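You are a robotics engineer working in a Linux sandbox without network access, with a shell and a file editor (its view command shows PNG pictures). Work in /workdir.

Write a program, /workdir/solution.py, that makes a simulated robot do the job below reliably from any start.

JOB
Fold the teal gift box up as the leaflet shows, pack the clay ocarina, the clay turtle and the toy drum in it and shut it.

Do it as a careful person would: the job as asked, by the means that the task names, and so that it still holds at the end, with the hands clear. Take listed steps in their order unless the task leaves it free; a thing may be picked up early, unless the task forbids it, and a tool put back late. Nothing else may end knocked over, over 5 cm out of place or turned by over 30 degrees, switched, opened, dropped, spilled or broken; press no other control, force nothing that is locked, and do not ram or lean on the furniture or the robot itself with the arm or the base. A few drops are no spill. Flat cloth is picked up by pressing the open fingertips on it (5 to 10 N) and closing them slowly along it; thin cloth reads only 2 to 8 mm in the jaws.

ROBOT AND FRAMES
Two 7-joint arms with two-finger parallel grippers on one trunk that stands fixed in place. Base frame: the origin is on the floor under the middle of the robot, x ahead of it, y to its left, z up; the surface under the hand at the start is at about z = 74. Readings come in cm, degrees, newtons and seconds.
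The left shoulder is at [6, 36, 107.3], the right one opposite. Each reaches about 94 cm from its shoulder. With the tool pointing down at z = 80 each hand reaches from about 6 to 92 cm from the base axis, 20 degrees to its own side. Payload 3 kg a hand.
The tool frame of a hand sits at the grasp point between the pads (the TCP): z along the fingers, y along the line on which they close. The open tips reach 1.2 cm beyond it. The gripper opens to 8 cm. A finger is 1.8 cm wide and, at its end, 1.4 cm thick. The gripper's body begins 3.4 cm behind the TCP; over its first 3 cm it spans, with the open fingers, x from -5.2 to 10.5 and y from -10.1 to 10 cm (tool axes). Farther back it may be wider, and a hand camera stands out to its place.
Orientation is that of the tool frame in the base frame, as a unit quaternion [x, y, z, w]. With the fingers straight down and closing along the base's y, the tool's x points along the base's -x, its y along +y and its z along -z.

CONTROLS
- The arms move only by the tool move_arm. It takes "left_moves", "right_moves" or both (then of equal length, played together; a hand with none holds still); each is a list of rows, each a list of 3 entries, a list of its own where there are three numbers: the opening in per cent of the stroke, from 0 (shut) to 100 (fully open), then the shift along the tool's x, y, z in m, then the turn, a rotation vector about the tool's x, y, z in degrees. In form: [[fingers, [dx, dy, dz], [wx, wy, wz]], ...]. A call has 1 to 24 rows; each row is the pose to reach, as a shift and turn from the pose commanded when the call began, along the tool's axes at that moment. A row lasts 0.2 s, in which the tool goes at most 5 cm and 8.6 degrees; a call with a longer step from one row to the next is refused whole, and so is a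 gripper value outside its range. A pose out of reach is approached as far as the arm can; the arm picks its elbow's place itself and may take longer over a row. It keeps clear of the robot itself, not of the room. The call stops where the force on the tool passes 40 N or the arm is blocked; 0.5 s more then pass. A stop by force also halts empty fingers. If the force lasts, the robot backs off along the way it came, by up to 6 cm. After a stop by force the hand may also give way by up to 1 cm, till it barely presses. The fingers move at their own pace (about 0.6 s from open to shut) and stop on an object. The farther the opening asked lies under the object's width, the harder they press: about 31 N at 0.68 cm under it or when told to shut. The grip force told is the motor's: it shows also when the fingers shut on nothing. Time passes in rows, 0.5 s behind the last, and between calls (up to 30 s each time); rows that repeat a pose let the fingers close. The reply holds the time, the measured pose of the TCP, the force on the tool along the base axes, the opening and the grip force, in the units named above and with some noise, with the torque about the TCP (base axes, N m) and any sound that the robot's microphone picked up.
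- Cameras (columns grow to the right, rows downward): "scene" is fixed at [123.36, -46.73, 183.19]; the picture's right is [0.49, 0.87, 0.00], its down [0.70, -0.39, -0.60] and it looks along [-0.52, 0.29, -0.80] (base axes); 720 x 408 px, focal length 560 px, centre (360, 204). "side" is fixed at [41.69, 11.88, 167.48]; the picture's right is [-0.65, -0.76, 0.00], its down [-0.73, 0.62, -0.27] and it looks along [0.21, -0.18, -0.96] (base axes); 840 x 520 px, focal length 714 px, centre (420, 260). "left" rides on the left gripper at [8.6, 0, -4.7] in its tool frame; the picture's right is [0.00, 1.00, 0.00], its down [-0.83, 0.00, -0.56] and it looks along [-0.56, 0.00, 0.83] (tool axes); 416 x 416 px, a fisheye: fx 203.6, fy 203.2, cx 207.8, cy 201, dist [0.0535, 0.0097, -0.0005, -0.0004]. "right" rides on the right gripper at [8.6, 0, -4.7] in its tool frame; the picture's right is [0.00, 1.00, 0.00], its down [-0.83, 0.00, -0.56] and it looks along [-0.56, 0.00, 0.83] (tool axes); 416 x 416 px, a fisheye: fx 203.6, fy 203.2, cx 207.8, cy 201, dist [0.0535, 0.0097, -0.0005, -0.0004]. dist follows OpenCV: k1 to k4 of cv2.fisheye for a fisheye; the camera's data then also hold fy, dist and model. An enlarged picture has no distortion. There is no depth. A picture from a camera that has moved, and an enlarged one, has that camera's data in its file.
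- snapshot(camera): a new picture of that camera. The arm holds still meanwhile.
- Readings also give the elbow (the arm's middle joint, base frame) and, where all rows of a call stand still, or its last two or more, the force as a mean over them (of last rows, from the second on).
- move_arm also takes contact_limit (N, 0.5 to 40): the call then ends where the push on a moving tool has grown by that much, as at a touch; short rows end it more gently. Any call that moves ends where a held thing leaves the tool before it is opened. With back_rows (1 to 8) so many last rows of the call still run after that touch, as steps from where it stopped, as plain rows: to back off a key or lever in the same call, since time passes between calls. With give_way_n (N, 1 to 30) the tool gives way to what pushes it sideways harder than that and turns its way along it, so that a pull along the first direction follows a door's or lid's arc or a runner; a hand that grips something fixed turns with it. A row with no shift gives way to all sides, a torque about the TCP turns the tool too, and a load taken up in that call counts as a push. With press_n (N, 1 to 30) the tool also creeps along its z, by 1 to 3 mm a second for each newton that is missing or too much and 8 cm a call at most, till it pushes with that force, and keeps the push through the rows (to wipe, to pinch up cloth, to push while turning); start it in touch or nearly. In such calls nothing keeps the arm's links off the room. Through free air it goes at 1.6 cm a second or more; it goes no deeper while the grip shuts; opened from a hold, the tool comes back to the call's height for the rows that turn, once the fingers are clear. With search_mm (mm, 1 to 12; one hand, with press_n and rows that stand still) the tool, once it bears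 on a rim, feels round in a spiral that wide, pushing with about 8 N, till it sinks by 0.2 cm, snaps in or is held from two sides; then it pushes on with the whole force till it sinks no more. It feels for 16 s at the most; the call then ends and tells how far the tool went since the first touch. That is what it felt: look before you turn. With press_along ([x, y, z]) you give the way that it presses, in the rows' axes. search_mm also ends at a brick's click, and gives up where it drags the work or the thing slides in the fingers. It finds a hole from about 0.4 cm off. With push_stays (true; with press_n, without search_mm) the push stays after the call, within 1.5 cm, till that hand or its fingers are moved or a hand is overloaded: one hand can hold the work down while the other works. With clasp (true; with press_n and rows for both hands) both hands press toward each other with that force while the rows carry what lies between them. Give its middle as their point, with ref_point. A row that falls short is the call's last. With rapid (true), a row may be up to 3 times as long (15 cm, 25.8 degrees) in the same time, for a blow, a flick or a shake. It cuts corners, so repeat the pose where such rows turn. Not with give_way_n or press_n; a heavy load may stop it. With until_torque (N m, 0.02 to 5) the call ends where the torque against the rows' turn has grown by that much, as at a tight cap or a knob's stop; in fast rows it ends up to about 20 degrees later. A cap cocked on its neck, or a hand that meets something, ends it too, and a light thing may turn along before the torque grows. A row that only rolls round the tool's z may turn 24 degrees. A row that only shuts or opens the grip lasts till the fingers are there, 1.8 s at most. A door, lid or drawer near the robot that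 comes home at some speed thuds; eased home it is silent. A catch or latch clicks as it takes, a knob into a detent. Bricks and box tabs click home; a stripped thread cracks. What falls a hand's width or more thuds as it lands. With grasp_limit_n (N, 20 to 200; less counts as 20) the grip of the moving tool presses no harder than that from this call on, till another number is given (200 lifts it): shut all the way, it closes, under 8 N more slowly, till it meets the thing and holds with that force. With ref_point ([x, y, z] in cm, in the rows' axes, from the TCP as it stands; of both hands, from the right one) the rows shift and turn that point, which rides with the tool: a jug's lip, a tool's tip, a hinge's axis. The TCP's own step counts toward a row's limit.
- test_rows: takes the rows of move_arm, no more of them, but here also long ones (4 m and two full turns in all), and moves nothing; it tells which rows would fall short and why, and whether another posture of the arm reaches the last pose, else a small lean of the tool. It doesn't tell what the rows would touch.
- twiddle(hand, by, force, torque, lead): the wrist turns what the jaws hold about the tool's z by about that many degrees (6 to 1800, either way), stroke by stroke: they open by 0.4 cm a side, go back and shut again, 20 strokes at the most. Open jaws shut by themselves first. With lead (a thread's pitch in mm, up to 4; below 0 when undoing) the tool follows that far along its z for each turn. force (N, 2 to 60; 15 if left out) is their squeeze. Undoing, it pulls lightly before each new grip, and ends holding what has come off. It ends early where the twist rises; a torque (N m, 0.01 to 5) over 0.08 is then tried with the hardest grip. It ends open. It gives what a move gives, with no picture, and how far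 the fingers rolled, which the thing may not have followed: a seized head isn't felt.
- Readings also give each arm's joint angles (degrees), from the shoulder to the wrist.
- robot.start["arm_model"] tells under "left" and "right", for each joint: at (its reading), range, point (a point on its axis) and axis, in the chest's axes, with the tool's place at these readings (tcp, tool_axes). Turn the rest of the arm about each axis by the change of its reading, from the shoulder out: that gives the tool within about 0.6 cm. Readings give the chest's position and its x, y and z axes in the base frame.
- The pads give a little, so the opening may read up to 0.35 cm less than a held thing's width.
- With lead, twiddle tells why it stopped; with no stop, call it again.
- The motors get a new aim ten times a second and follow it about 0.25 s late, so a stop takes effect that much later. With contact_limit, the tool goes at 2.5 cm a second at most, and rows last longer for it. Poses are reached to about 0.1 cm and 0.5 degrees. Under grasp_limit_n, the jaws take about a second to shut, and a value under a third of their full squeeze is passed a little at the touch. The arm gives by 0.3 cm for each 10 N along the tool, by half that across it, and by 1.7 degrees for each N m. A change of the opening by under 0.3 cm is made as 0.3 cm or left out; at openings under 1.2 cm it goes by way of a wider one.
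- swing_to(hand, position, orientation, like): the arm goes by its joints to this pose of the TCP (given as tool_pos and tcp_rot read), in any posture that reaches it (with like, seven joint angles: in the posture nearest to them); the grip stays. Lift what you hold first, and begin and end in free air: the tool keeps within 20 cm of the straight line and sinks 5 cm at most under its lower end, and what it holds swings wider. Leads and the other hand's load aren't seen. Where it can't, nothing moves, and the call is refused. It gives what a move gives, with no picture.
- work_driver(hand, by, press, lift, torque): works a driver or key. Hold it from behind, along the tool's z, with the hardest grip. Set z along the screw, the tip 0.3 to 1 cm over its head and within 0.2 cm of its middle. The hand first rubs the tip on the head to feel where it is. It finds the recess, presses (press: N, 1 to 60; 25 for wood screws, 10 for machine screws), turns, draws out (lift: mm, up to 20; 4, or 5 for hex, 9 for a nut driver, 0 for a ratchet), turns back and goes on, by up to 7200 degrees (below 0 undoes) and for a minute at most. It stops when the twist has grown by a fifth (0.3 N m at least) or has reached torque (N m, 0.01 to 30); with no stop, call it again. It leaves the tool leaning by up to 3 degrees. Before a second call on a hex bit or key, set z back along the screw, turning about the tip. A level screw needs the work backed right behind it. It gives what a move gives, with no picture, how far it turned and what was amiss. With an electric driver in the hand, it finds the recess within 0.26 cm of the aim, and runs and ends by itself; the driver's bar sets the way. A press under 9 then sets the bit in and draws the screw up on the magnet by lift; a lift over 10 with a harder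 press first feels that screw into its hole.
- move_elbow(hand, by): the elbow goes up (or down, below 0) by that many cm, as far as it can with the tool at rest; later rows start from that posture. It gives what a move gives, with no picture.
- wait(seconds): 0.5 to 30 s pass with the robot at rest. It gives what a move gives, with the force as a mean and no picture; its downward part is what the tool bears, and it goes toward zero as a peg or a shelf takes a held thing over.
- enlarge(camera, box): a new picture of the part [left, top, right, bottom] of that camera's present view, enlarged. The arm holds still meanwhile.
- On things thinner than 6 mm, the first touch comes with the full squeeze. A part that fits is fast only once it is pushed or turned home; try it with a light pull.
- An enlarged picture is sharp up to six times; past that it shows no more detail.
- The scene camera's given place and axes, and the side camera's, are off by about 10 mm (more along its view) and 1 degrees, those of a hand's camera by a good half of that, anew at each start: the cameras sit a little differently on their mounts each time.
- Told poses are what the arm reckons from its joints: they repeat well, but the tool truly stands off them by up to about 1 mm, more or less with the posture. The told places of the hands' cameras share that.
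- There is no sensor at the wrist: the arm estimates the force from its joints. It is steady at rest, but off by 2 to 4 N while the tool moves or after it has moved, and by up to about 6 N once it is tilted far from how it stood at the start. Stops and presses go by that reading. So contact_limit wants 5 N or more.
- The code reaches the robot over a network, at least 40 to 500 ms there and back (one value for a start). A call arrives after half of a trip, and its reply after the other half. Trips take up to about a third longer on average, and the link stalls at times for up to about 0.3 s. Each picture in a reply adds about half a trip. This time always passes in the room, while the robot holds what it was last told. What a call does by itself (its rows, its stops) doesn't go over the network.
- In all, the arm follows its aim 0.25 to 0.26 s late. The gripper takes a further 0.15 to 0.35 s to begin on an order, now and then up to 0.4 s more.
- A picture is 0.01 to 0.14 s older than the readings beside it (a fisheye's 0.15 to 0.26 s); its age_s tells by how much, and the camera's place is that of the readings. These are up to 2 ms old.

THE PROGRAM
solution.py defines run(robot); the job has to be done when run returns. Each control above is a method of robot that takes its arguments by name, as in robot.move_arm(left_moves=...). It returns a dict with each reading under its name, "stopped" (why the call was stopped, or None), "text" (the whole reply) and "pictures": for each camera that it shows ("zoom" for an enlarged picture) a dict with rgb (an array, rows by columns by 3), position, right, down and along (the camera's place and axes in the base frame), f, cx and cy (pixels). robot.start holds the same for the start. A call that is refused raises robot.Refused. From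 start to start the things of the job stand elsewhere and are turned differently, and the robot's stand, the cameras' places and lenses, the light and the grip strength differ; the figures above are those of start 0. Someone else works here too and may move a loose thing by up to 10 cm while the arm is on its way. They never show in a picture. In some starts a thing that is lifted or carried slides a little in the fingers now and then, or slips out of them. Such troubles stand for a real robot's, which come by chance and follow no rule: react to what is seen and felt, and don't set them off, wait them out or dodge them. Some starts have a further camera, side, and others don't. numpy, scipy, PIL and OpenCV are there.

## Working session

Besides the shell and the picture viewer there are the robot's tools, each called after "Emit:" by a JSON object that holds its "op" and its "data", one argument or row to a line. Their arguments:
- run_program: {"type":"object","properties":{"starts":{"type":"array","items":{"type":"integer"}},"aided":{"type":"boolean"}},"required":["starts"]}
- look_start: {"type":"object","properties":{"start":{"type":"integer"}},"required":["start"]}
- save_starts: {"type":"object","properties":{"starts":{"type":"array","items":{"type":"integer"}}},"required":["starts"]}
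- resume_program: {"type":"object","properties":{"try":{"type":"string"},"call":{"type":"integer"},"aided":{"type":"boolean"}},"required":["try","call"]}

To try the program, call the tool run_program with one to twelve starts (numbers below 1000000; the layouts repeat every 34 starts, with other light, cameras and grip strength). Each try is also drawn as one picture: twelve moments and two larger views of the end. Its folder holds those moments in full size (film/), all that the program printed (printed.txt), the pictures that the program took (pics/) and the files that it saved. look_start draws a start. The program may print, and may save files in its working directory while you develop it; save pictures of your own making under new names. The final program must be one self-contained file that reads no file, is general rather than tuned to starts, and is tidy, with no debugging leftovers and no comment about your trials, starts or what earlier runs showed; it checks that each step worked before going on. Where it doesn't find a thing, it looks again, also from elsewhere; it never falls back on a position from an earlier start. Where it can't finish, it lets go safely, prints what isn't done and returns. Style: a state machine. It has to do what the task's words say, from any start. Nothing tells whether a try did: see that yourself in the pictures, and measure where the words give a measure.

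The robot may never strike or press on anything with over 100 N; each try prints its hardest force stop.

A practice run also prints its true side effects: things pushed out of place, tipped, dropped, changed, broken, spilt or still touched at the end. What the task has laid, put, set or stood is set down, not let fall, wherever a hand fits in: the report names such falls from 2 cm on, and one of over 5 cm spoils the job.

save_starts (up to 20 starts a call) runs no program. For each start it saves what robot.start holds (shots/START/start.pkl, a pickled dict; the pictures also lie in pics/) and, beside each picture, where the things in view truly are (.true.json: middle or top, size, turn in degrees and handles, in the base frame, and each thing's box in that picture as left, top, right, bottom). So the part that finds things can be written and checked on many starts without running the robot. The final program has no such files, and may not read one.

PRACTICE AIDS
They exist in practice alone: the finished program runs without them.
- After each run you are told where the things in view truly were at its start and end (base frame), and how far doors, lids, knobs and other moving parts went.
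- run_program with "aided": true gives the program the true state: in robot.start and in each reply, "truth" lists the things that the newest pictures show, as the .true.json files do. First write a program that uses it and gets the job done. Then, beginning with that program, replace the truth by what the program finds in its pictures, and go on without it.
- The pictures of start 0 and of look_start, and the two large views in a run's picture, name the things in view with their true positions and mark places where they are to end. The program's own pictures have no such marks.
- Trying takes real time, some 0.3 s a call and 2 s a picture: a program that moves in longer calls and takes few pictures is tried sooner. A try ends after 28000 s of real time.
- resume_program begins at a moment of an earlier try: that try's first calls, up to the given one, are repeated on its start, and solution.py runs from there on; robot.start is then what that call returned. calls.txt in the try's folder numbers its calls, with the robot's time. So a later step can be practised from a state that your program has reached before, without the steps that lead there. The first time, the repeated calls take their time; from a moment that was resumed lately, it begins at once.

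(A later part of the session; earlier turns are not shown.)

```bash
cd /workdir && cat src/c_box.py src/d_eyes.py src/e_plan.py
```

```text
# ---------------------------------------------------------------- the card

SKIN = 0.15             # half the card's thickness
SIDE_AT, END_AT = 7.65, 7.16    # creases round the base, from its middle
WALL = 5.11             # height of the walls
INNER_EDGE = 17.72      # free edge of the inner wall in the flat blank
LID = 13.3
FLAP_AT, FLAP = 25.57, 4.3
WING_AT, WING = 7.19, 4.28

Panel = namedtuple('Panel', 'parent way at outline')


def whole(*half):
    """An outline that is symmetric about the box's middle line."""
    return [*half, *[(-u, y) for u, y in reversed(half)]]


def cut_blank():
    """The panels of the flat blank. Each hangs on its parent by a crease at that distance that way."""
    panels = {
        'base': Panel(None, 0, 0, whole((SIDE_AT, -END_AT), (SIDE_AT, END_AT))),
        'front wall': Panel('base', 270, END_AT, whole((7.8, -END_AT), (7.8, -12.27))),
        'wall top': Panel('front wall', 270, 12.27, whole((7.35, -12.27), (7.35, -12.95))),
        'inner wall': Panel('wall top', 270, 12.95, whole((7.35, -12.95), (7.02, -INNER_EDGE), (6.05, -INNER_EDGE),
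                                                          (5.65, -18.02), (2.7, -18.02), (2.35, -INNER_EDGE))),
        'back wall': Panel('base', 90, END_AT, whole((7.8, END_AT), (7.8, 12.27))),
        'lid': Panel('back wall', 90, 12.27, whole((WING_AT, 12.27), (WING_AT, FLAP_AT))),
        'flap': Panel('lid', 90, FLAP_AT, whole((6.72, FLAP_AT), (5.52, 29.89))),
    }
    wing = vec((WING_AT, 13), (8.3, 13.25), (9.45, 14.3), (10.6, 15.9), (11.47, 17.65), (11.47, 23.15), (WING_AT, 25))
    side = vec((SIDE_AT, -6.82), (12.75, -6.82), (12.75, 6.82), (SIDE_AT, 6.82))
    ear = vec((7.95, 6.82), (12.55, 6.82), (12.55, 10.7), (11.6, 12.65), (7.95, 12.7))
    for hand, s in SIDE.items():
        panels[hand + ' wing'] = Panel('lid', 90 - 90 * s, WING_AT, wing * (s, 1))
        panels[hand + ' side'] = Panel('base', 90 - 90 * s, SIDE_AT, side * (s, 1))
        panels[hand + ' back ear'] = Panel(hand + ' side', 90, 6.82, ear * (s, 1))
        panels[hand + ' front ear'] = Panel(hand + ' side', 270, 6.82, ear * (s, -1))
    return panels


PANELS = cut_blank()
CREASES = [name for name in PANELS if name != 'base']


def rim(outline, spacing):
    """Points along an outline, and the outward direction at each."""
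    corners = vec(*outline)
    sense = np.sign(cv2.contourArea(corners.astype(np.float32), True))
    points, outward = [], []
    for a, b in zip(corners, np.roll(corners, -1, 0)):
        length = np.linalg.norm(b - a)
        count = int(np.ceil(length / spacing))
        points += [a + (b - a) * (k + 0.5) / count for k in range(count)]
        outward += [vec(b[1] - a[1], a[0] - b[0]) * sense / length] * count
    return vec(*points), vec(*outward)


RIMS = {name: rim(panel.outline, 0.6) for name, panel in PANELS.items()}


class Box(Frame):
    """Where the box stands and how far each crease is folded."""

    def __init__(self, x, y, yaw, folds=None):
        super().__init__(x, y, yaw, mirror=sind(yaw) < 0)
        self.stand = vec(x, y, yaw)
        self.folds = {**dict.fromkeys(CREASES, 0.0), **(folds or {})}
        self.placed = {'base': (self.axes, self.world((0, 0, SKIN)))}
        for name in CREASES:
            parent, way, at, _ = PANELS[name]
            out, up, angle = vec(*unit(way), 0), vec(0, 0, 1), self.folds[name]
            turn = (np.eye(3) + (cosd(angle) - 1) * (np.outer(out, out) + np.outer(up, up))
                    + sind(angle) * (np.outer(up, out) - np.outer(out, up)))
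            axes, origin = self.placed[parent]
            self.placed[name] = axes @ turn, origin + axes @ (out - turn @ out) * at

    def refolded(self, folds):
        return Box(*self.stand, {**self.folds, **folds})

    def lid_slope(self):
        return self.folds['back wall'] + self.folds['lid']

    def face(self, name, points, eye=None):
        """Points of the flat blank where that panel has them now: on the face turned to the eye, if given."""
        axes, origin = self.placed[name]
        lift = 0.0 if eye is None else SKIN * np.sign((eye - origin) @ axes[:, 2])
        return origin + np.asarray(points, float) @ axes[:, :2].T + lift * axes[:, 2]

    def edges(self):
        return np.vstack([self.face(name, RIMS[name][0]) for name in PANELS])


# ---------------------------------------------------------------- pictures

def disc(radius):
    return cv2.getStructuringElement(cv2.MORPH_ELLIPSE, (2 * radius + 1,) * 2)


def morph(mask, operation, radius):
    return cv2.morphologyEx(mask.astype(np.uint8), operation, disc(radius)) > 0


def sample(image, pixels):
    return map_coordinates(image, pixels[:, ::-1].T, order=1, mode='nearest')


class View:
    """An undistorted picture of a hand's camera, sorted by colour."""

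    def __init__(self, hand, picture, tool_axes):
        self.hand, self.tool_axes = hand, tool_axes
        self.told = vec(*picture['position']), np.c_[picture['right'], picture['down'], picture['along']]
        self.f, self.centre = picture['f'], vec(picture['cx'], picture['cy']) - 0.5
        self.rgb = cv2.GaussianBlur(picture['rgb'].astype(np.float32), (0, 0), 0.7)
        self.hue, self.saturation, self.value = cv2.split(cv2.cvtColor(self.rgb / 255, cv2.COLOR_RGB2HSV))
        red, green, blue = cv2.split(self.rgb)
        tint = (green + blue) / 2 - red - 0.04 * green
        foreign = morph((self.saturation < 0.2) | (self.hue < 150) & (self.hue > 70) | (self.hue > 208)
                        & (self.hue < 260), cv2.MORPH_OPEN, 2)
        self.unknown = morph(foreign, cv2.MORPH_DILATE, 2)
        self.teal = morph((tint > 0) & ~foreign, cv2.MORPH_OPEN, 1)
        fine = (cv2.resize(tint, None, fx=3, fy=3) > 0).astype(np.uint8)
        fine &= cv2.resize(morph(self.teal, cv2.MORPH_DILATE, 1).astype(np.uint8), None, fx=3, fy=3)
        outside, inside = (cv2.distanceTransform(mask, cv2.DIST_L2, 5) for mask in (1 - fine, fine))
        self.gap = (outside - inside + fine - 0.5)[1::3, 1::3] / 3
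        self.mount(np.zeros(6))

    def mount(self, error):
        """Corrects the told camera by a shift and a turn in the tool's axes."""
        place, axes = self.told
        self.eye = place + self.tool_axes @ error[:3]
        self.axes = Rotation.from_rotvec(self.tool_axes @ np.radians(error[3:])).as_matrix() @ axes

    def project(self, points):
        seen = (points - self.eye) @ self.axes
        return self.centre + self.f * seen[..., :2] / np.maximum(seen[..., 2:], 1)

    def floor(self, pixels, z):
        """Where the rays through these pixels meet the level z."""
        rays = np.c_[(pixels - self.centre) / self.f, np.ones(len(pixels))] @ self.axes.T
        return self.eye + rays * (z - self.eye[2]) / np.minimum(rays[:, 2:], -0.05)

    def shows(self, pixels):
        return np.all((pixels > 2) & (pixels < vec(*self.hue.shape[::-1]) - 3), axis=-1)

    def silhouette(self, box):
        mask = np.zeros(self.hue.shape, np.uint8)
        for name, panel in PANELS.items():
            corners = self.project(box.face(name, panel.outline, self.eye))
            cv2.fillPoly(mask, [np.round(corners * 16).astype(np.int32)], 1, shift=4)
        return morph(mask, cv2.MORPH_CLOSE, 1)

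    def skyline(self, box):
        """For each panel, the points of its rim that lie on the outline of the whole box."""
        filled = self.silhouette(box).astype(np.float32)
        depth = cv2.distanceTransform(filled.astype(np.uint8), cv2.DIST_L2, 3)
        picks = {}
        for name, (points, outward) in RIMS.items():
            pixels = self.project(box.face(name, points, self.eye))
            beyond = self.project(box.face(name, points + 0.5 * outward, self.eye))
            keep = (sample(depth, pixels) < 1.6) & (sample(depth, beyond) < sample(depth, pixels) + 0.2)
            picks[name] = points[keep & self.shows(pixels) & (sample(self.unknown.astype(np.float32), pixels) < 0.5)]
        return picks

    def gaps(self, box, picks):
        """How many pixels each of those points lies off the teal outline."""
        return sample(self.gap, self.project(np.vstack([box.face(n, p, self.eye) for n, p in picks.items()])))


def misfit(views, box):
    """The share of the box's silhouettes that disagrees with the teal in the pictures."""
    wrong = area = 0
    for view in views:
        drawn = view.silhouette(box)
        _, labels = cv2.connectedComponents(view.teal.astype(np.uint8))
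        teal = np.isin(labels, labels[drawn & view.teal])
        wrong += np.sum((drawn ^ morph(teal, cv2.MORPH_CLOSE, 2)) & ~view.unknown)
        area += np.sum(drawn & ~view.unknown)
    return wrong / max(area, 1)


def fit(views, build, start, spread, slacks):
    """Adjusts the numbers from which build makes the box till its outline lies on the teal one."""
    numbers = start
    for slack in slacks:
        box = build(numbers)
        picks = [view.skyline(box) for view in views]

        def residuals(values):
            trial = build(values)
            gaps = np.concatenate([view.gaps(trial, pick) for view, pick in zip(views, picks)]) / slack
            return np.r_[np.sign(gaps) * np.sqrt(np.log1p(gaps ** 2)), (values - start) / spread]

        for _ in range(3):
            now = residuals(numbers)
            slopes = np.array([residuals(numbers + nudge) - now for nudge in np.diag(spread) / 100]).T * 100
            step = np.linalg.lstsq(slopes, -now, rcond=None)[0] * spread
            numbers = min((numbers + share * step for share in (0.0, 0.3, 1.0, 2.0)),
                          key=lambda values: np.sum(residuals(values) ** 2))
    return numbers


def fit_box(views, guess, loose, slacks=(8, 4, 2, 1)):
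    """Fits the box's stand and the loose creases."""
    def build(values):
        return Box(*values[:3], {**guess.folds, **dict(zip(loose, values[3:]))})

    start = np.r_[guess.stand, [guess.folds[name] for name in loose]]
    return build(fit(views, build, start, np.r_[4, 4, 10, [20] * len(loose)], slacks))


def search_box(views, folds):
    """Finds the box, folded like that, anywhere on the table by the biggest teal patch of each view."""
    found = []
    flat = np.vstack([Box(0, 0, 90, folds).face(name, RIMS[name][0]) for name in PANELS])[:, :2]
    behind = -(flat[:, 0].min() + flat[:, 0].max()) / 2
    for view in views:
        count, labels, stats, _ = cv2.connectedComponentsWithStats(view.teal.astype(np.uint8))
        if count < 2:
            continue
        pixels = np.argwhere(labels == 1 + np.argmax(stats[1:, cv2.CC_STAT_AREA]))[:, ::-1]
        (x, y), size, angle = cv2.minAreaRect(view.floor(pixels, TABLE + 1)[:, :2].astype(np.float32))
        for way in (angle + 90 * (size[0] < size[1]) + turn for turn in (0, 180)):
            found.append(fit_box(views, Box(*(vec(x, y) - behind * unit(way)), way - 90, folds), [], (16, 8, 4)))
    return found


def calibrate(views, box):
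    """Fits the flat blank and the mounts of both cameras together."""
    def build(values):
        for view in views:
            view.mount(values[3:].reshape(2, 6)[HANDS.index(view.hand)])
        return Box(*values[:3], box.folds)

    spread = np.r_[4, 4, 10, np.tile([0.5, 0.5, 0.5, 0.6, 0.6, 0.6], 2)]
    numbers = fit(views, build, np.r_[box.stand, np.zeros(12)], spread, (6, 3, 1.5, 1, 1))
    return build(numbers), dict(zip(HANDS, numbers[3:].reshape(2, 6)))


# ---------------------------------------------------------------- toys and table

Kind = namedtuple('Kind', 'hues level bulge sizes radius slot')
Toy = namedtuple('Toy', 'place heading')
KINDS = {
    'clay ocarina': Kind((208, 260), 1.2, 1.1, (2.55, 1.9), 2.7, (-3.4, 1.6)),
    'clay turtle': Kind((70, 150), 1.2, 1.0, (2.15, 1.8), 3.3, (2.9, 1.6)),
    'toy drum': Kind(None, 2.2, 0.0, (2.05, 2.05), 2.1, (-0.6, -2.9)),
}


def sightings(view, kind, floor):
    """The patches that look like that toy standing on this floor, each with how far off its size is."""
    def coloured(hues):
        return (view.hue > hues[0]) & (view.hue < hues[1]) & (view.saturation > 0.15)

    if kind.hues:
        mask = coloured(kind.hues)
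    else:
        mask = (view.saturation < 0.31) & (view.value > 0.75 * np.median(view.value[view.saturation > 0.35]))
        mask &= ~np.any([coloured(other.hues) for other in KINDS.values() if other.hues], axis=0)
    mask = morph(morph(morph(mask, cv2.MORPH_OPEN, 1), cv2.MORPH_CLOSE, 2), cv2.MORPH_OPEN, 3)
    for contour in cv2.findContours(mask.astype(np.uint8), cv2.RETR_EXTERNAL, cv2.CHAIN_APPROX_NONE)[0]:
        hull = cv2.convexHull(contour)
        pixels = hull[:, 0].astype(float)
        if not view.shows(pixels).all() or cv2.contourArea(contour) < 0.8 * cv2.contourArea(hull):
            continue
        m = cv2.moments(view.floor(pixels, floor + kind.level)[:, :2].astype(np.float32))
        if m['m00'] < 4:
            continue
        place = vec(m['m10'] / m['m00'], m['m01'] / m['m00'], floor)
        slant = (place - view.eye)[:2] / (view.eye[2] - floor - kind.level) * kind.bulge
        squares, ways = np.linalg.eigh(4 * vec((m['mu20'], m['mu11']), (m['mu11'], m['mu02'])) / m['m00']
                                       - np.outer(slant, slant))
        off = np.abs(np.sqrt(np.abs(squares[::-1])) - kind.sizes).max()
        if off < 0.6:
            yield off + np.linalg.norm(place - view.eye) / 100, Toy(place, np.degrees(np.arctan2(*ways[::-1, 1])))


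class Desk:
    """The clear part of the table: its near and right edges, and what stands round it."""

    CELL = 0.5
    GRID = np.dstack(np.meshgrid(np.arange(10, 110, CELL), np.arange(-55, 55, CELL), [TABLE], indexing='ij'))

    def __init__(self, views, box):
        shape = self.GRID.shape[:2]
        clear, votes = np.zeros(shape, bool), np.zeros(shape)
        for view in views:
            drawn = view.silhouette(box)
            round_it = morph(drawn, cv2.MORPH_DILATE, 14) & ~drawn & (view.saturation > 0.3)
            like = ((np.abs(view.hue - np.median(view.hue[round_it])) < 6)
                    & (view.saturation > 0.6 * np.median(view.saturation[round_it])))
            pixels = view.project(self.GRID.reshape(-1, 3))
            wood, card, shown = ((view.shows(pixels) & (sample(mask.astype(np.float32), pixels) > 0.5)).reshape(shape)
                                 for mask in (morph(like, cv2.MORPH_OPEN, 3), drawn, ~drawn & ~view.unknown))
            clear |= wood | card
            votes += 2 * wood - 1.0 * shown
        row, column = self.cell(box.origin)
        first_row = np.argmin(np.cumsum(votes[:row, column:column + 40].sum(axis=1))) + 1
        first_column = np.argmin(np.cumsum(votes[first_row:row + 30, :column].sum(axis=0))) + 1
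        self.near, self.right = self.GRID[first_row, first_column, :2]
        clear[:first_row] = clear[:, :first_column] = False
        _, labels = cv2.connectedComponents(morph(morph(clear, cv2.MORPH_CLOSE, 1), cv2.MORPH_OPEN, 2).astype(np.uint8))
        self.clear = morph(labels == labels[row, column], cv2.MORPH_CLOSE, 8)
        border = morph(self.clear, cv2.MORPH_DILATE, 1) & ~self.clear
        border[:first_row + 6] = border[:, :first_column + 6] = False
        feet = self.GRID[border][::3]
        self.obstacles = np.vstack([feet + vec(0, LEAFLET_LEAN * z, z) for z in (1, 5, 9, 13, 17)])

    def cell(self, place):
        index = np.round((place[:2] - self.GRID[0, 0, :2]) / self.CELL).astype(int)
        return tuple(np.clip(index, 0, vec(*self.GRID.shape[:2]).astype(int) - 1))

    def holds(self, place):
        return self.clear[self.cell(place)]


def find_toy(views, kind, desk, box):
    """The best sighting of that toy on the table or on the card, or None."""
    seen = [found for view in views for found in sightings(view, kind, TABLE) if desk.holds(found[1].place)]
    if not seen:
        return None
    toy = min(seen, key=lambda found: found[0])[1]
    if np.all(np.abs(box.local(toy.place)[:2]) < (SIDE_AT, END_AT)):
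        seen = [found for view in views for found in sightings(view, kind, TABLE + 2 * SKIN)
                if np.linalg.norm(found[1].place - toy.place) < 2]
    return min(seen, key=lambda found: found[0])[1] if seen else toy


# ---------------------------------------------------------------- planning

def outward(hand):
    """The heading, in the box's frame, that turns a hand's camera to its own side."""
    return 90 - 90 * SIDE[hand]


def roles(box):
    """The hand that works at the front wall and the one that works at the lid. The right one takes the far end."""
    return ('right', 'left') if box.axes[0, 1] < 0 else ('left', 'right')


def clearance(pose, points, load=0.0):
    """The least distance from the hand, and a toy of that radius in it, to any of the points."""
    if not len(points):
        return np.inf
    half = pose.opening / 2
    low = vec((-1, half, -1), (-1, half, -3.4), (-3, 0, -30), (-5.2, 0, -30), (-6, 0, -30), (-load, 0, -0.6))
    high = vec((1, half + 1.4, TIP), (1, half + 2.2, -1), (3, 10.2, -3.4), (10.5, 3, -3.4), (6, 6, -9), (load, load, 1.7))
    seen = (points - pose.place) @ pose.axes
    seen[:, 1] = np.abs(seen[:, 1])
    beyond = np.maximum(np.maximum(low[:, None] - seen, seen - high[:, None]), 0)[:6 if load else 5]
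    return np.sqrt((beyond ** 2).sum(axis=2).min())


def toy_points(toys):
    """Points that fill the toys' bodies."""
    points = [toy.place + vec(*reach * KINDS[name].sizes[0] * unit(way), z) for name, toy in toys.items()
              for way in range(0, 360, 30) for reach, z in ((1.1, 1.2), (0.6, 2.2))]
    return vec(*points).reshape(-1, 3)


def lack(have, want):
    return max(0.0, want - have)


def key_poses(box, phase):
    """The farthest-flung poses of a phase of the folding, and the stretch of the box that needs table under it."""
    front, lid = roles(box)
    f, l = SIDE[front], SIDE[lid]
    if phase == 'tray':
        poses = [(front, box.pose((0, -19.5, 0), outward(front))),
                 (front, box.pose((0, -16.5, 3.7), outward(front), 0, -17 * f)),
                 (lid, box.pose((2.8 * l, 16.5, 0.4), 90, 6, -12 * l)),
                 (lid, box.pose((0, 7.4, 5), 90, 32, 0, 8))]
        for hand, s in SIDE.items():
            poses += [(hand, box.pose((15 * s, 0, 0), 90)), (hand, box.pose((14.5 * s, 0, 1), outward(hand), 8)),
                      *[(hand, box.pose((5.4 * s, y, 2.6), outward(hand), 8, 0, 7)) for y in (-6.5, 6.5)]]
        return poses, (-13, 18)
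    poses = [(front, box.pose((10.7 * f, -7, 5.4), 270, 22, 0, 8))]
    if phase == 'shut':
        return poses + [(front, box.pose((0, 12.5, 6), 90, 33, 0, 8)),
                        (lid, box.pose((3 * l, -4.5, 7.5), outward(lid), 8, -35 * l, 3)),
                        (lid, box.pose((3 * l, 27, 11), outward(lid), 8, 10 * l))], (-9, 10)
    poses += [(lid, box.pose((4.4 * l, 32, 0), outward(lid))), (lid, box.pose((13.4 * l, 32.6, 4), outward(lid))),
              (lid, box.pose((4.4 * l, 29.7, 3.3), outward(lid), 0, 15 * l))]
    for hand, s in SIDE.items():
        poses += [(hand, box.pose((13.7 * s, 20.2, 0), 90)), (hand, box.pose((13.2 * s, 20.2, 1), outward(hand), 9)),
                  (hand, box.pose((4.7 * s, 19.6, 0.4), outward(hand), 7, 0, 4))]
    return poses, (-9, 23.5)


def sweep(box, goal):
    """The box at some moments of a slide to that stand."""
    return [Box(*box.stand + share * (goal - box.stand), box.folds) for share in (0.25, 0.5, 0.75, 1)]


class Siting:
    """Rates places for the box: in reach, on the table and clear of everything else."""

    def __init__(self, box, desk, toys):
        self.box, self.desk, self.toys = box, desk, toys
        self.yaw = 90 * np.sign(sind(box.stand[2])) + 360 * np.round(box.stand[2] / 360)
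        self.rim = box.local(box.edges())
        self.toy_points = toy_points(toys)

    def trouble(self, stand, phase):
        """By how many cm, in all, that stand falls short for the phase."""
        frame = Frame(*stand, mirror=self.yaw < 0)
        poses, span = key_poses(frame, phase)
        corners = frame.world([(u, y, 0) for u in (-9.5, 9.5) for y in span])
        return (lack(corners[:, 0].min(), self.desk.near) + lack(corners[:, 1].min(), self.desk.right)
                + sum(lack(REACH, stretch(hand, pose)) for hand, pose in poses)
                + lack(min(pose.place[0] for _, pose in poses), ELBOW_ROOM)
                + lack(min(clearance(pose, self.desk.obstacles) for hand, pose in poses if hand == 'left'), 2)
                + 3 * lack(min(clearance(pose, self.toy_points) for _, pose in poses), 1))

    def shove(self, stand):
        """How far the card would push into the toys on its way to that stand."""
        worst = 0.0
        for share in np.linspace(0.2, 1, 5):
            rim = Frame(*self.box.stand + share * (stand - self.box.stand), mirror=self.yaw < 0).world(self.rim)
            for name, toy in self.toys.items():
                gap = np.linalg.norm((rim - toy.place)[:, :2], axis=1).min()
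                inside = cv2.pointPolygonTest(cv2.convexHull(rim[:, :2].astype(np.float32)), toy.place[:2], False) > 0
                worst = max(worst, lack(-gap if inside else gap, KINDS[name].radius + 0.5))
        return worst

    def best(self, phase, later):
        def cost(place):
            stand = vec(*place, self.yaw)
            return (self.trouble(stand, phase) + 0.3 * sum(self.trouble(stand, other) for other in later)
                    + 0.5 * self.shove(stand) + 0.01 * np.linalg.norm(place - self.box.stand[:2])
                    + 0.03 * lack(place[1] - self.desk.right, 13) + 0.1 * lack(place[1], -18) + 0.03 * lack(place[0], 52))

        place = min((vec(x, y) for x in range(42, 70, 4) for y in range(-28, 4, 4)), key=cost)
        for size in (2, 1, 0.5):
            place = min((place + size * vec(x, y) for x in (-1, 0, 1) for y in (-1, 0, 1)), key=cost)
        return vec(*place, self.yaw)


def within_wrist(hand, pose):
    return abs(hand_angles(hand, pose.axes)[0] - MID_HEADING[hand]) < 158


def grasps(name, toy, points):
    """For each hand, the best way to take the toy and its cost. Far toys are taken with the hand leaning back."""
    kind, spot = KINDS[name], Frame(*toy.place[:2], z=toy.place[2])
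    best = {}
    for hand in HANDS:
        for head in toy.heading + np.arange(0, 360, 15):
            for lean in range(0, -41, -8):
                for opening in (7.2, 5.8):
                    pose = spot.pose((0, 0, GRASP_LEVEL + 0.95 * sind(-lean)), head, lean, 0, opening)
                    pose = pose._replace(place=pose.place + vec(*unit(head), 0) * 0.6 * sind(-lean))
                    cost = (3 * lack(REACH, stretch(hand, pose)) - lean / 12 + 0.4 * (7.2 - opening) + 0.3 * (hand == 'right')
                            + (kind.sizes[0] > kind.sizes[1]) * 3 * sind(head - toy.heading) ** 2)
                    if within_wrist(hand, pose) and cost < best.get(hand, (np.inf,))[0]:
                        cost += 5 * lack(clearance(pose, points), 1.5)
                        best[hand] = min(best.get(hand, (np.inf,)), (cost, pose), key=lambda option: option[0])
    return best


def stowed(name, toy, box, slack=0.0):
    """Whether the toy lies in the tray, clear of where the wings and the flap go."""
    u, y, _ = box.local(toy.place)
    size = KINDS[name].sizes[0] - slack
    return abs(u) + size < 6.5 and -5.6 < y - size and y + size < 6.7


def slot(name, hand, box, others, points):
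    """The best pose in which that hand can lay the toy in the tray, and its cost."""
    kind = KINDS[name]
    best = np.inf, None
    for u in kind.slot[0] + np.arange(-7, 7.1, 0.5):
        for y in kind.slot[1] + np.arange(-6, 6.1, 0.5):
            place = box.world((u, y, 0))
            if not stowed(name, Toy(place, 0), box, slack=-0.3):
                continue
            base = 0.2 * np.hypot(u - kind.slot[0], y - kind.slot[1]) + 5 * sum(
                lack(np.linalg.norm((place - toy.place)[:2]), kind.sizes[0] + KINDS[other].sizes[0] + 0.8)
                for other, toy in others.items())
            for head in range(0, 360, 90):
                pose = box.pose((u, y, 2 * SKIN + GRASP_LEVEL), head, 0, 0, 2 * kind.sizes[1] + 0.8)
                cost = (base + 3 * lack(REACH, stretch(hand, pose))
                        + 5 * lack(6.5 - abs(u), kind.radius if head % 180 == 0 else 0))
                if within_wrist(hand, pose) and cost < best[0]:
                    cost += 5 * lack(clearance(pose._replace(place=pose.place + vec(0, 0, 1)), points), 0.6)
                    best = min(best, (cost, pose), key=lambda option: option[0])
    return best
```

```bash
cd /workdir && cat dev/hook.py build.py; cut -c1-190 runs/060_start34/log.txt | grep -n -E "STATE|LOOK|##|DESK" | cut -c1-260
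```

```text
# ======== development hook (not part of the final program)
import pickle, base64, traceback, time
np.set_printoptions(precision=2, suppress=True, linewidth=200)
LOG=open('log.txt','w',buffering=1)
_print=print
def log(*a): LOG.write(' '.join(str(x) for x in a)+'\n')
def print(*a): log('##',*a); _print(*a)
SHORT={n:''.join(w[0] for w in n.split()) for n in CREASES}; SHORT.update({'lid':'l','flap':'f'})
class Spy:
    def __init__(s,robot):
        s.r=robot; s.start=robot.start; s.Refused=robot.Refused; s.T={}; s.fresh=set(); s.n=0; s.job=None; s.take(robot.start); s.time=robot.start.get('time_s',0)
    def take(s,r):
        for t in r.get('truth',[]): s.T[t['name']]=t; s.fresh.add(t['name'])
        s.time=r.get('time_s',getattr(s,'time',0)); return r
    def folds(s,only=None):
        b=s.T.get('teal gift box'); out={}
        if not b: return out
        for n,t in s.T.items():
            if 'now' in t and n.startswith('teal gift box ') and (only is None or n in only):
                k=n[14:].replace('lid wing','wing').replace('lid flap','flap')
                if b['yaw']>0: k=k.replace('left','L').replace('right','left').replace('L','right')
                out[k]=t['now']
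        return out
    def enlarge(s,**k): s.n+=1; return s.take(s.r.enlarge(**k))
    def swing_to(s,**k):
        s.n+=1; a=s.job.arms.reply[k['hand']+'_joint angles']; r=s.take(s.r.swing_to(**k)); log('  %d t%.0f swing'%(s.n,s.time),k['hand'],a,r[k['hand']+'_joint angles'],r['stopped'] or ''); return r
    def test_rows(s,**k): s.n+=1; return s.r.test_rows(**k)
    def wait(s,**k): s.n+=1; return s.take(s.r.wait(**k))
    def move_arm(s,**k):
        s.n+=1; before=s.folds(); r=s.take(s.r.move_arm(**k)); j=s.job; o=''
        who=[f.name for f in traceback.extract_stack()[:-1] if f.name not in ('go','move','_send','run','<module>','state','<genexpr>')][-2:]
        for h in HANDS:
            if h+'_moves' in k or np.linalg.norm(r[h+'_contact_force'])>30:
                F=j.box or Frame(0,0); R=Rotation.from_quat(r[h+'_tcp_rot']).as_matrix()
                o+=' %s(%.2f %.2f %.2f|%.0f %.0f %.0f|%.1f)'%(h[0].upper(),*F.local(vec(*r[h+'_tool_pos'])+TIP*R[:,2]),*vec(*r[h+'_contact_force'])@F.axes,r[h+'_opening'])
        b=s.T.get('teal gift box')
        if b and j.box:
            p=j.box.local(b['centre'])
            if abs(p[:2]).max()>0.25 or b.get('tilt'): o+=' box %.1f %.1f t%s'%(*p[:2],b.get('tilt'))
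        o+=' '+' '.join('%s=%.0f'%(SHORT[n],a) for n,a in s.folds().items() if abs(a-before.get(n,0))>2)
        ex=[l for l in r['text'].split('\n') if l.strip() and not l.startswith(('time_s','left_','right_','chest','left joints','right joints','stops so far'))]
        if 'out of reach' in r['text'] or 'leant' in r['text']: o+=' q %s %s'%(r['left_joint angles'],r['right_joint angles'])
        ex=[l[:150] for l in ex if 'as much' not in l and 'press_n' not in k or l.startswith('heard')]
        if r['stopped'] and ('blocked' in r['stopped'] or 'passed its' in r['stopped']): log('FULL',repr(r['text']))
        log('  %d t%.0f'%(s.n,s.time),'/'.join(who)+('*' if r['stopped'] else ''),o,*ex)
        return r
def run(robot):
    spy=Spy(robot); job=Job(spy); spy.job=job; state0='survey'; looks=[]
    stop_at=STOP_AT; globals()['JOB']=job
    if RESUME and spy.time>5:
        _,spy.n,stop,data=min(RESUME,key=lambda r:abs(r[0]-spy.time)); stop_at=stop or STOP_AT
        st=pickle.loads(base64.b64decode(data)); state0=st['state']; job.mounts=st['mounts']; job.loose=st['loose']; job.box=Box(*st['stand'],st['folds'])
        job.toys={n:Toy(*t) for n,t in st['toys'].items()}; job.desk=Desk.__new__(Desk); job.desk.__dict__.update(st['desk']); job.arms.clicks=st['clicks']; job.arms.upset=st.get('upset',False)
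    view0=job.view
    def view(hand,part=WIDE):
        r=spy.enlarge(camera=hand,box=part); p=r['pictures']['zoom']; v=View(hand,p,job.arms.measured(hand).axes); v.mount(job.mounts[hand])
        v.raw=dict(hand=hand,picture=p,axes=v.tool_axes,mount=job.mounts[hand],n=spy.n)
        if part!=WIDE or job.desk is None: pickle.dump(dict(v.raw,truth=dict(spy.T)),open('view%03d.pkl'%spy.n,'wb'))
        return v
    job.view=view
    match0=job.match
    def match(views):
        t=time.process_time(); b=match0(views); tb=spy.T.get('teal gift box'); tf=spy.folds()
        pickle.dump(dict(views=[v.raw for v in views],stand=job.box.stand,folds=job.box.folds,expected=job.expected,loose=job.loose,truth=dict(spy.T),true_folds=tf),open('look%03d.pkl'%spy.n,'wb'))
        o='LOOK %d (%.1f %.1f %.1f) mis %.3f cpu %.1f'%(spy.n,*b.stand,misfit(views,b),time.process_time()-t)
        if tb: o+=' err %.2f %.2f %.1f'%(*b.local(tb['centre'])[:2],(b.stand[2]-tb['yaw']+180)%360-180)
        log(o,' '.join('%s=%.0f%s'%(SHORT[n],b.folds[n],'/%.0f'%tf[n] if n in tf else '') for n in job.loose))
        if USE_TRUTH and tb:
            good=np.abs(b.local(tb['centre'])[:2]).max()<0.35 and abs((b.stand[2]-tb['yaw']+180)%360-180)<1.3
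            return Box(*(b.stand if good else (*tb['centre'][:2],tb['yaw'])),{**b.folds,**tf})
        return b
    job.match=match
    send0=job.arms._send
    def send(rows,o):
        r=send0(rows,o)
        for h,p in rows.items():
            a=job.arms.aim[h]; off=np.linalg.norm(a.place-p[-1].place); t=np.degrees(Rotation.from_matrix(a.axes.T@p[-1].axes).magnitude())
            if not o and (off>0.25 or t>0.5): log('     resync',h,'%.2f %.1f'%(off,t))
        return r
    job.arms._send=send
    see0=job.see_toys
    def see(views):
        out=see0(views); log('TOYS',*['%s%s(%.1f %.1f)%s'%(n[-7:].split()[-1][:3],'' if n in out else '?',*job.box.local(t.place)[:2],'e%.1f'%np.linalg.norm(t.place[:2]-spy.T[n]['centre'][:2]) if n in spy.T else '') for n,t in job.toys.items()]); return out
    job.see_toys=see
    def wrap(name):
        fn=getattr(job,name.replace(' ','_'))
        def state():
            log('STATE',name,'call',spy.n,'t%.0f'%spy.time)
            if job.desk: pickle.dump(dict(state=name,mounts=job.mounts,loose=job.loose,stand=job.box.stand,folds=job.box.folds,toys={n:tuple(t) for n,t in job.toys.items()},desk=job.desk.__dict__,clicks=job.arms.clicks),open('ck%03d.pkl'%spy.n,'wb'))
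            nxt=fn()
            if name=='survey': log('DESK',job.desk.near,job.desk.right,job.box.stand,job.mounts,spy.T.get('teal gift box'))
            return 'done' if nxt==stop_at else nxt
        setattr(job,name.replace(' ','_'),state)
    for name in VISITS: wrap(name)
    if FINE:
        move0=job.arms.move
        def move(ways,step=4.5,turn=8.0,**o):
            if o or not any(f.name in FINE for f in traceback.extract_stack()[-3:]): return move0(ways,step,turn,**o)
            rows=job.arms._rows(ways,step,turn,job.arms.aim); n=len(next(iter(rows.values())))
            for i in range(0,n,3): job.arms._send({h:p[i:i+3] for h,p in rows.items()},o)
            return False
        job.arms.move=move
    if MAX_TROUBLE:
        go0=job.let_go; count=[0]
        def let_go():
            go0(); count[0]+=1
            if count[0]>=MAX_TROUBLE:
                try: job.look()
                except Failed: pass
                raise StopIteration
        job.let_go=let_go
    try: job.run(state0)
    except StopIteration: log('STOPPED')
    except Exception: log(traceback.format_exc()); raise
    log('END t%.0f'%spy.time,' '.join('%s=%.0f'%(SHORT[n],a) for n,a in spy.folds().items()))
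#!/usr/bin/env python3
"""build.py final | dev [truth] [stop=STATE] [trouble=N] [ck=RUNDIR:CALL[:STOP],...] [fine=f,g] [x=file]"""
import sys,glob,base64,re
src=''.join(open(f).read() for f in sorted(glob.glob('/workdir/src/*.py')))
a=sys.argv[1:]; kv=dict(x.split('=') for x in a if '=' in x)
if a[0]=='dev':
    res=[]
    for ck in kv['ck'].split(',') if 'ck' in kv else []:
        d,c0,*stop=ck.split(':')
        t=float(re.search(r'STATE .* call %s t(\d+)'%c0,open('/workdir/runs/%s/log.txt'%d).read()).group(1))
        res.append((t,int(c0),stop[0].replace('_',' ') if stop else None,base64.b64encode(open('/workdir/runs/%s/ck%03d.pkl'%(d,int(c0)),'rb').read()).decode()))
    src+='\n\nUSE_TRUTH=%r; STOP_AT=%r; MAX_TROUBLE=%s; FINE=%r; RESUME=%r\n'%('truth' in a,kv.get('stop','').replace('_',' '),kv.get('trouble',0),kv.get('fine','').split(',') if 'fine' in kv else None,res)+open('/workdir/dev/hook.py').read()
if 'x' in kv: src+='\n'+open('/workdir/'+kv['x']).read()
compile(src,'solution.py','exec'); open('/workdir/solution.py','w').write(src); print(len(src.splitlines()),'lines')
1:STATE survey call 0 t0
9:DESK 28.5 -33.0 [ 58.32 -15.08 268.63] {'left': array([ 0.68,  0.32, -0.64, -0.34, -0.24, -0.06]), 'right': array([ 0.43, -0.15, -0.28,  0.14,  0.44, -0.72])} {'name': 'teal gift box', 'cent
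10:STATE place call 12 t14
21:LOOK 22 (43.0 -9.3 270.4) mis 0.020 cpu 0.1 err 0.09 0.02 0.4 
23:STATE sides call 22 t35
44:LOOK 43 (43.0 -9.3 270.2) mis 0.040 cpu 0.2 err 0.05 -0.02 0.2 ls=-0/0 rs=82/81
46:STATE sides call 43 t79
71:LOOK 68 (43.0 -9.3 270.3) mis 0.066 cpu 1.6 err 0.01 -0.02 0.3 ls=82/82 rs=81/81
73:STATE sides call 68 t126
74:STATE ears call 68 t126
91:LOOK 86 (43.0 -9.4 270.5) mis 0.048 cpu 0.3 err 0.03 0.02 0.5 ls=83/82 rs=76/73 lbe=-18/-20 lfe=-19/-20 rbe=90/86 rfe=85/85
93:STATE ears call 86 t170
110:LOOK 104 (42.9 -9.4 270.4) mis 0.048 cpu 0.3 err 0.04 -0.02 0.4 ls=76/73 rs=84/82 lbe=88/84 lfe=85/85 rbe=91/86 rfe=86/84
112:STATE ears call 104 t213
113:STATE front wall call 104 t213
138:LOOK 129 (43.2 -9.4 269.6) mis 0.050 cpu 0.3 err 0.01 -0.06 -0.4 ls=76/73 rs=84/82 fw=2/0 wt=34/38 iw=8/4
140:STATE front wall call 129 t262
151:## Trouble with front wall: the left hand fell short of its pose
156:LOOK 143 (47.0 -9.5 269.8) mis 0.044 cpu 1.6 err -0.03 -0.07 -0.2 ls=76/73 rs=83/82 fw=33/33 wt=38/39 iw=5/5
158:STATE front wall call 143 t294
159:STATE inner wall call 143 t294
165:## Trouble with inner wall: the right hand slipped off the ears
170:LOOK 153 (46.4 -8.0 269.0) mis 0.038 cpu 0.3 err 0.05 -0.00 0.0 ls=86/83 rs=83/82 fw=32/31 wt=38/38 iw=5/5
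172:STATE inner wall call 153 t318
200:LOOK 180 (46.4 -8.1 268.6) mis 0.037 cpu 0.3 err 0.04 0.01 -0.4 ls=94/92 rs=90/89 fw=91/90 wt=74/82 iw=18/97
202:STATE inner wall call 180 t374
203:STATE tabs call 180 t374
204:STATE back wall call 180 t374
214:LOOK 190 (38.5 -6.5 269.8) mis 0.037 cpu 0.1 err -0.03 0.02 -0.2 bw=-1/0 l=1/-0 f=-1/0 lw=1/0 rw=-1/0
216:STATE back wall call 190 t396
244:LOOK 218 (38.3 -6.3 269.2) mis 0.040 cpu 0.3 err 0.04 -0.03 0.2 bw=-1/-0 l=1/0 f=45/47 lw=1/0 rw=0/0
246:STATE back wall call 218 t445
263:LOOK 235 (38.5 -6.3 268.3) mis 0.036 cpu 0.3 err 0.01 -0.01 0.3 bw=3/-0 l=33/34 f=43/40 lw=1/0 rw=-1/0
265:STATE back wall call 235 t488
278:## Trouble with back wall: the right hand fell short of its pose
280:## While letting go: the right hand fell short of its pose
282:## Trouble with back wall: the right hand fell short of its pose
284:## While letting go: the right hand fell short of its pose
286:## Trouble with back wall: the right hand fell short of its pose
288:## While letting go: the right hand fell short of its pose
290:## Trouble with back wall: the right hand fell short of its pose
292:## While letting go: the right hand fell short of its pose
```

```bash
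cd /workdir && sed -n 244,281p runs/060_start34/log.txt | cut -c1-330; echo ------; grep -n "STATE" runs/060_start58/log.txt | tr '\n' ';'
```

```text
LOOK 218 (38.3 -6.3 269.2) mis 0.040 cpu 0.3 err 0.04 -0.03 0.2 bw=-1/-0 l=1/0 f=45/47 lw=1/0 rw=0/0
TOYS oca(16.1 34.2)e0.4 tur(13.9 21.0)e0.5 dru(14.8 14.5)e0.1
STATE back wall call 218 t445
  219 t448 hold_front/send  L(10.77 -7.06 15.98|-1 2 2|8.0) 
  220 t450 hold/send  L(10.71 -6.97 6.22|0 2 3|8.0) 
  221 t452 touch/send*  L(10.64 -6.96 5.41|0 0 2|8.0) 
  222 t453 press/send  L(10.65 -6.93 5.27|2 1 17|8.0) 
  223 t460 raise_back/send  R(-3.12 26.24 1.66|-1 2 2|4.5) f=49
  224 t462 raise_back/send  R(-3.13 25.74 1.49|2 1 1|1.0) f=80
  225 t463 grip/send  R(-3.06 25.59 1.52|-0 -2 1|0.3) f=89
  226 t468 raise_back/send  R(-3.04 18.41 15.78|1 -1 -2|0.3) box -0.1 0.1 t4 ls=89 l=39 f=44
  227 t474 raise_back/send  R(-3.11 4.87 19.79|-2 1 -1|0.3) box -0.1 0.8 t16 l=86 f=-16
  228 t478 raise_back/send  R(-3.03 22.17 10.54|1 -1 1|0.3) box -0.1 0.6 t2 l=38 f=90
  229 t480 raise_back/send  R(-3.21 23.46 11.02|0 -0 1|7.0) box -0.1 0.5 t2 f=40
  230 t481 raise_back/send  R(-3.12 23.37 18.04|0 -0 -2|7.0) box -0.1 0.5 t2 
  231 t483 rise/send  L(13.42 -7.06 15.55|-1 0 -0|8.0) R(-5.71 23.38 28.85|1 -1 2|7.0) 
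     resync left 0.50 0.0
  232 t486 views_from/send  L(15.01 8.59 28.02|-1 0 -0|8.0) R(-15.05 8.57 28.00|1 -1 0|8.0) 
  233 t488 swing right [-25.5, -24.0, 43.7, 142.9, 19.2, 56.2, -84.3] [-2.4, -18.4, 21.6, 143.2, 8.0, 54.4, -75.6] 
LOOK 235 (38.5 -6.3 268.3) mis 0.036 cpu 0.3 err 0.01 -0.01 0.3 bw=3/-0 l=33/34 f=43/40 lw=1/0 rw=-1/0
TOYS oca(16.5 33.8)e0.4 tur(14.5 20.6)e0.3 dru(15.0 14.1)e0.1
STATE back wall call 235 t488
  236 t492 hold_front/send  L(10.72 -6.99 16.02|-1 0 0|8.0) bw=3
  237 t494 hold/send  L(10.68 -6.97 6.16|-1 2 2|8.0) 
  238 t496 touch/send*  L(10.62 -6.94 5.39|1 3 1|8.0) 
  239 t497 press/send  L(10.59 -6.92 5.26|5 -0 16|7.9) 
  240 t504 raise_back/send  R(-3.07 22.61 9.68|1 -1 2|1.0) l=38 f=48
  241 t505 grip/send  R(-3.02 22.43 9.61|1 -2 -0|0.3) l=34 f=69
  242 t510 raise_back/send  R(-3.08 19.71 14.54|-1 -1 0|0.3) box -0.1 0.4 t6 l=40 f=48
  243 t516 raise_back/send  R(-3.01 6.12 19.86|-1 0 -0|0.3) box -0.1 1.1 t18 l=80 f=-12
  244 t516 raise_back/send  R(-3.01 4.88 19.78|-2 1 -0|0.3) box -0.1 1.1 t20 bw=18 l=84 f=-17
  245 t521 raise_back/send  R(-3.13 22.12 10.45|1 -1 0|0.3) box -0.1 1.1 t3 bw=-8 l=53 f=81
  246 t523 raise_back/send  R(-3.07 23.42 10.95|0 -2 1|7.0) box -0.2 0.9 t3 l=38 f=32
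  247 t524 raise_back/send  R(-3.15 23.32 15.48|-0 -1 -1|7.0) box -0.2 0.9 t3  q [-81.7, -18.5, 136.7, 159.2, -11.3, -2.7, 67.7] [34.0, 35.7, -14.2, 90.4, -164.1, -32.8, 102.4] right hand out of reach, approached as far as the arm can: row 2 (row 2: joint 5, 6 at its end (1 is at the shoulder); short by 2.5 cm and 1.0 degrees
## Trouble with back wall: the right hand fell short of its pose
  248 t525 let_go/send  L(10.71 -6.95 6.62|-0 1 1|8.0) R(-3.26 23.23 16.36|-0 1 0|7.0) box -0.2 0.6 t0 l=34 q [-74.1, -15.4, 129.0, 159.7, -12.5, 1.6, 67.6] [34.4, 34.3, -14.7, 91.4, -164.1, -32.6, 102.3] right hand out of reach, approached as far as the arm can: row 1 (row 1: joint 5, 6 at its end (1 is at the shoulder); short 
## While letting go: the right hand fell short of its pose
  249 t526 rise/send  L(11.45 -7.01 9.72|-1 1 3|8.0) R(-3.51 23.12 17.34|1 -0 -0|7.0) box -0.2 0.6 t0  q [-52.7, -8.3, 103.6, 161.0, -25.4, 7.9, 75.0] [34.1, 32.9, -14.7, 92.2, -163.8, -32.8, 101.7] right hand out of reach, approached as far as the arm can: row 1 (row 1: joint 5, 6 at its end (1 is at the shoulder); short by 2.2
------
1:STATE survey call 0 t0;9:STATE place call 11 t16;24:STATE sides call 23 t44;49:STATE sides call 44 t91;74:STATE sides call 67 t140;75:STATE ears call 67 t140;94:STATE ears call 85 t187;113:STATE ears call 103 t232;114:STATE front wall call 103 t232;139:STATE front wall call 126 t283;162:STATE front wall call 147 t329;180:STATE front wall call 162 t364;181:STATE inner wall call 162 t364;234:STATE inner wall call 212 t463;235:STATE tabs call 212 t463;251:STATE tabs call 226 t490;252:STATE back wall call 226 t490;262:STATE back wall call 235 t508;293:STATE back wall call 264 t560;313:STATE back wall call 282 t606;314:STATE wings call 282 t606;347:STATE wings call 313 t669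;379:STATE wings call 341 t728;380:STATE pack call 341 t728;396:STATE pack call 357 t759;411:STATE pack call 372 t791;428:STATE pack call 389 t830;429:STATE shut call 389 t830;454:STATE shut call 409 t880;479:STATE shut call 428 t923;498:STATE shut call 443 t956;
```

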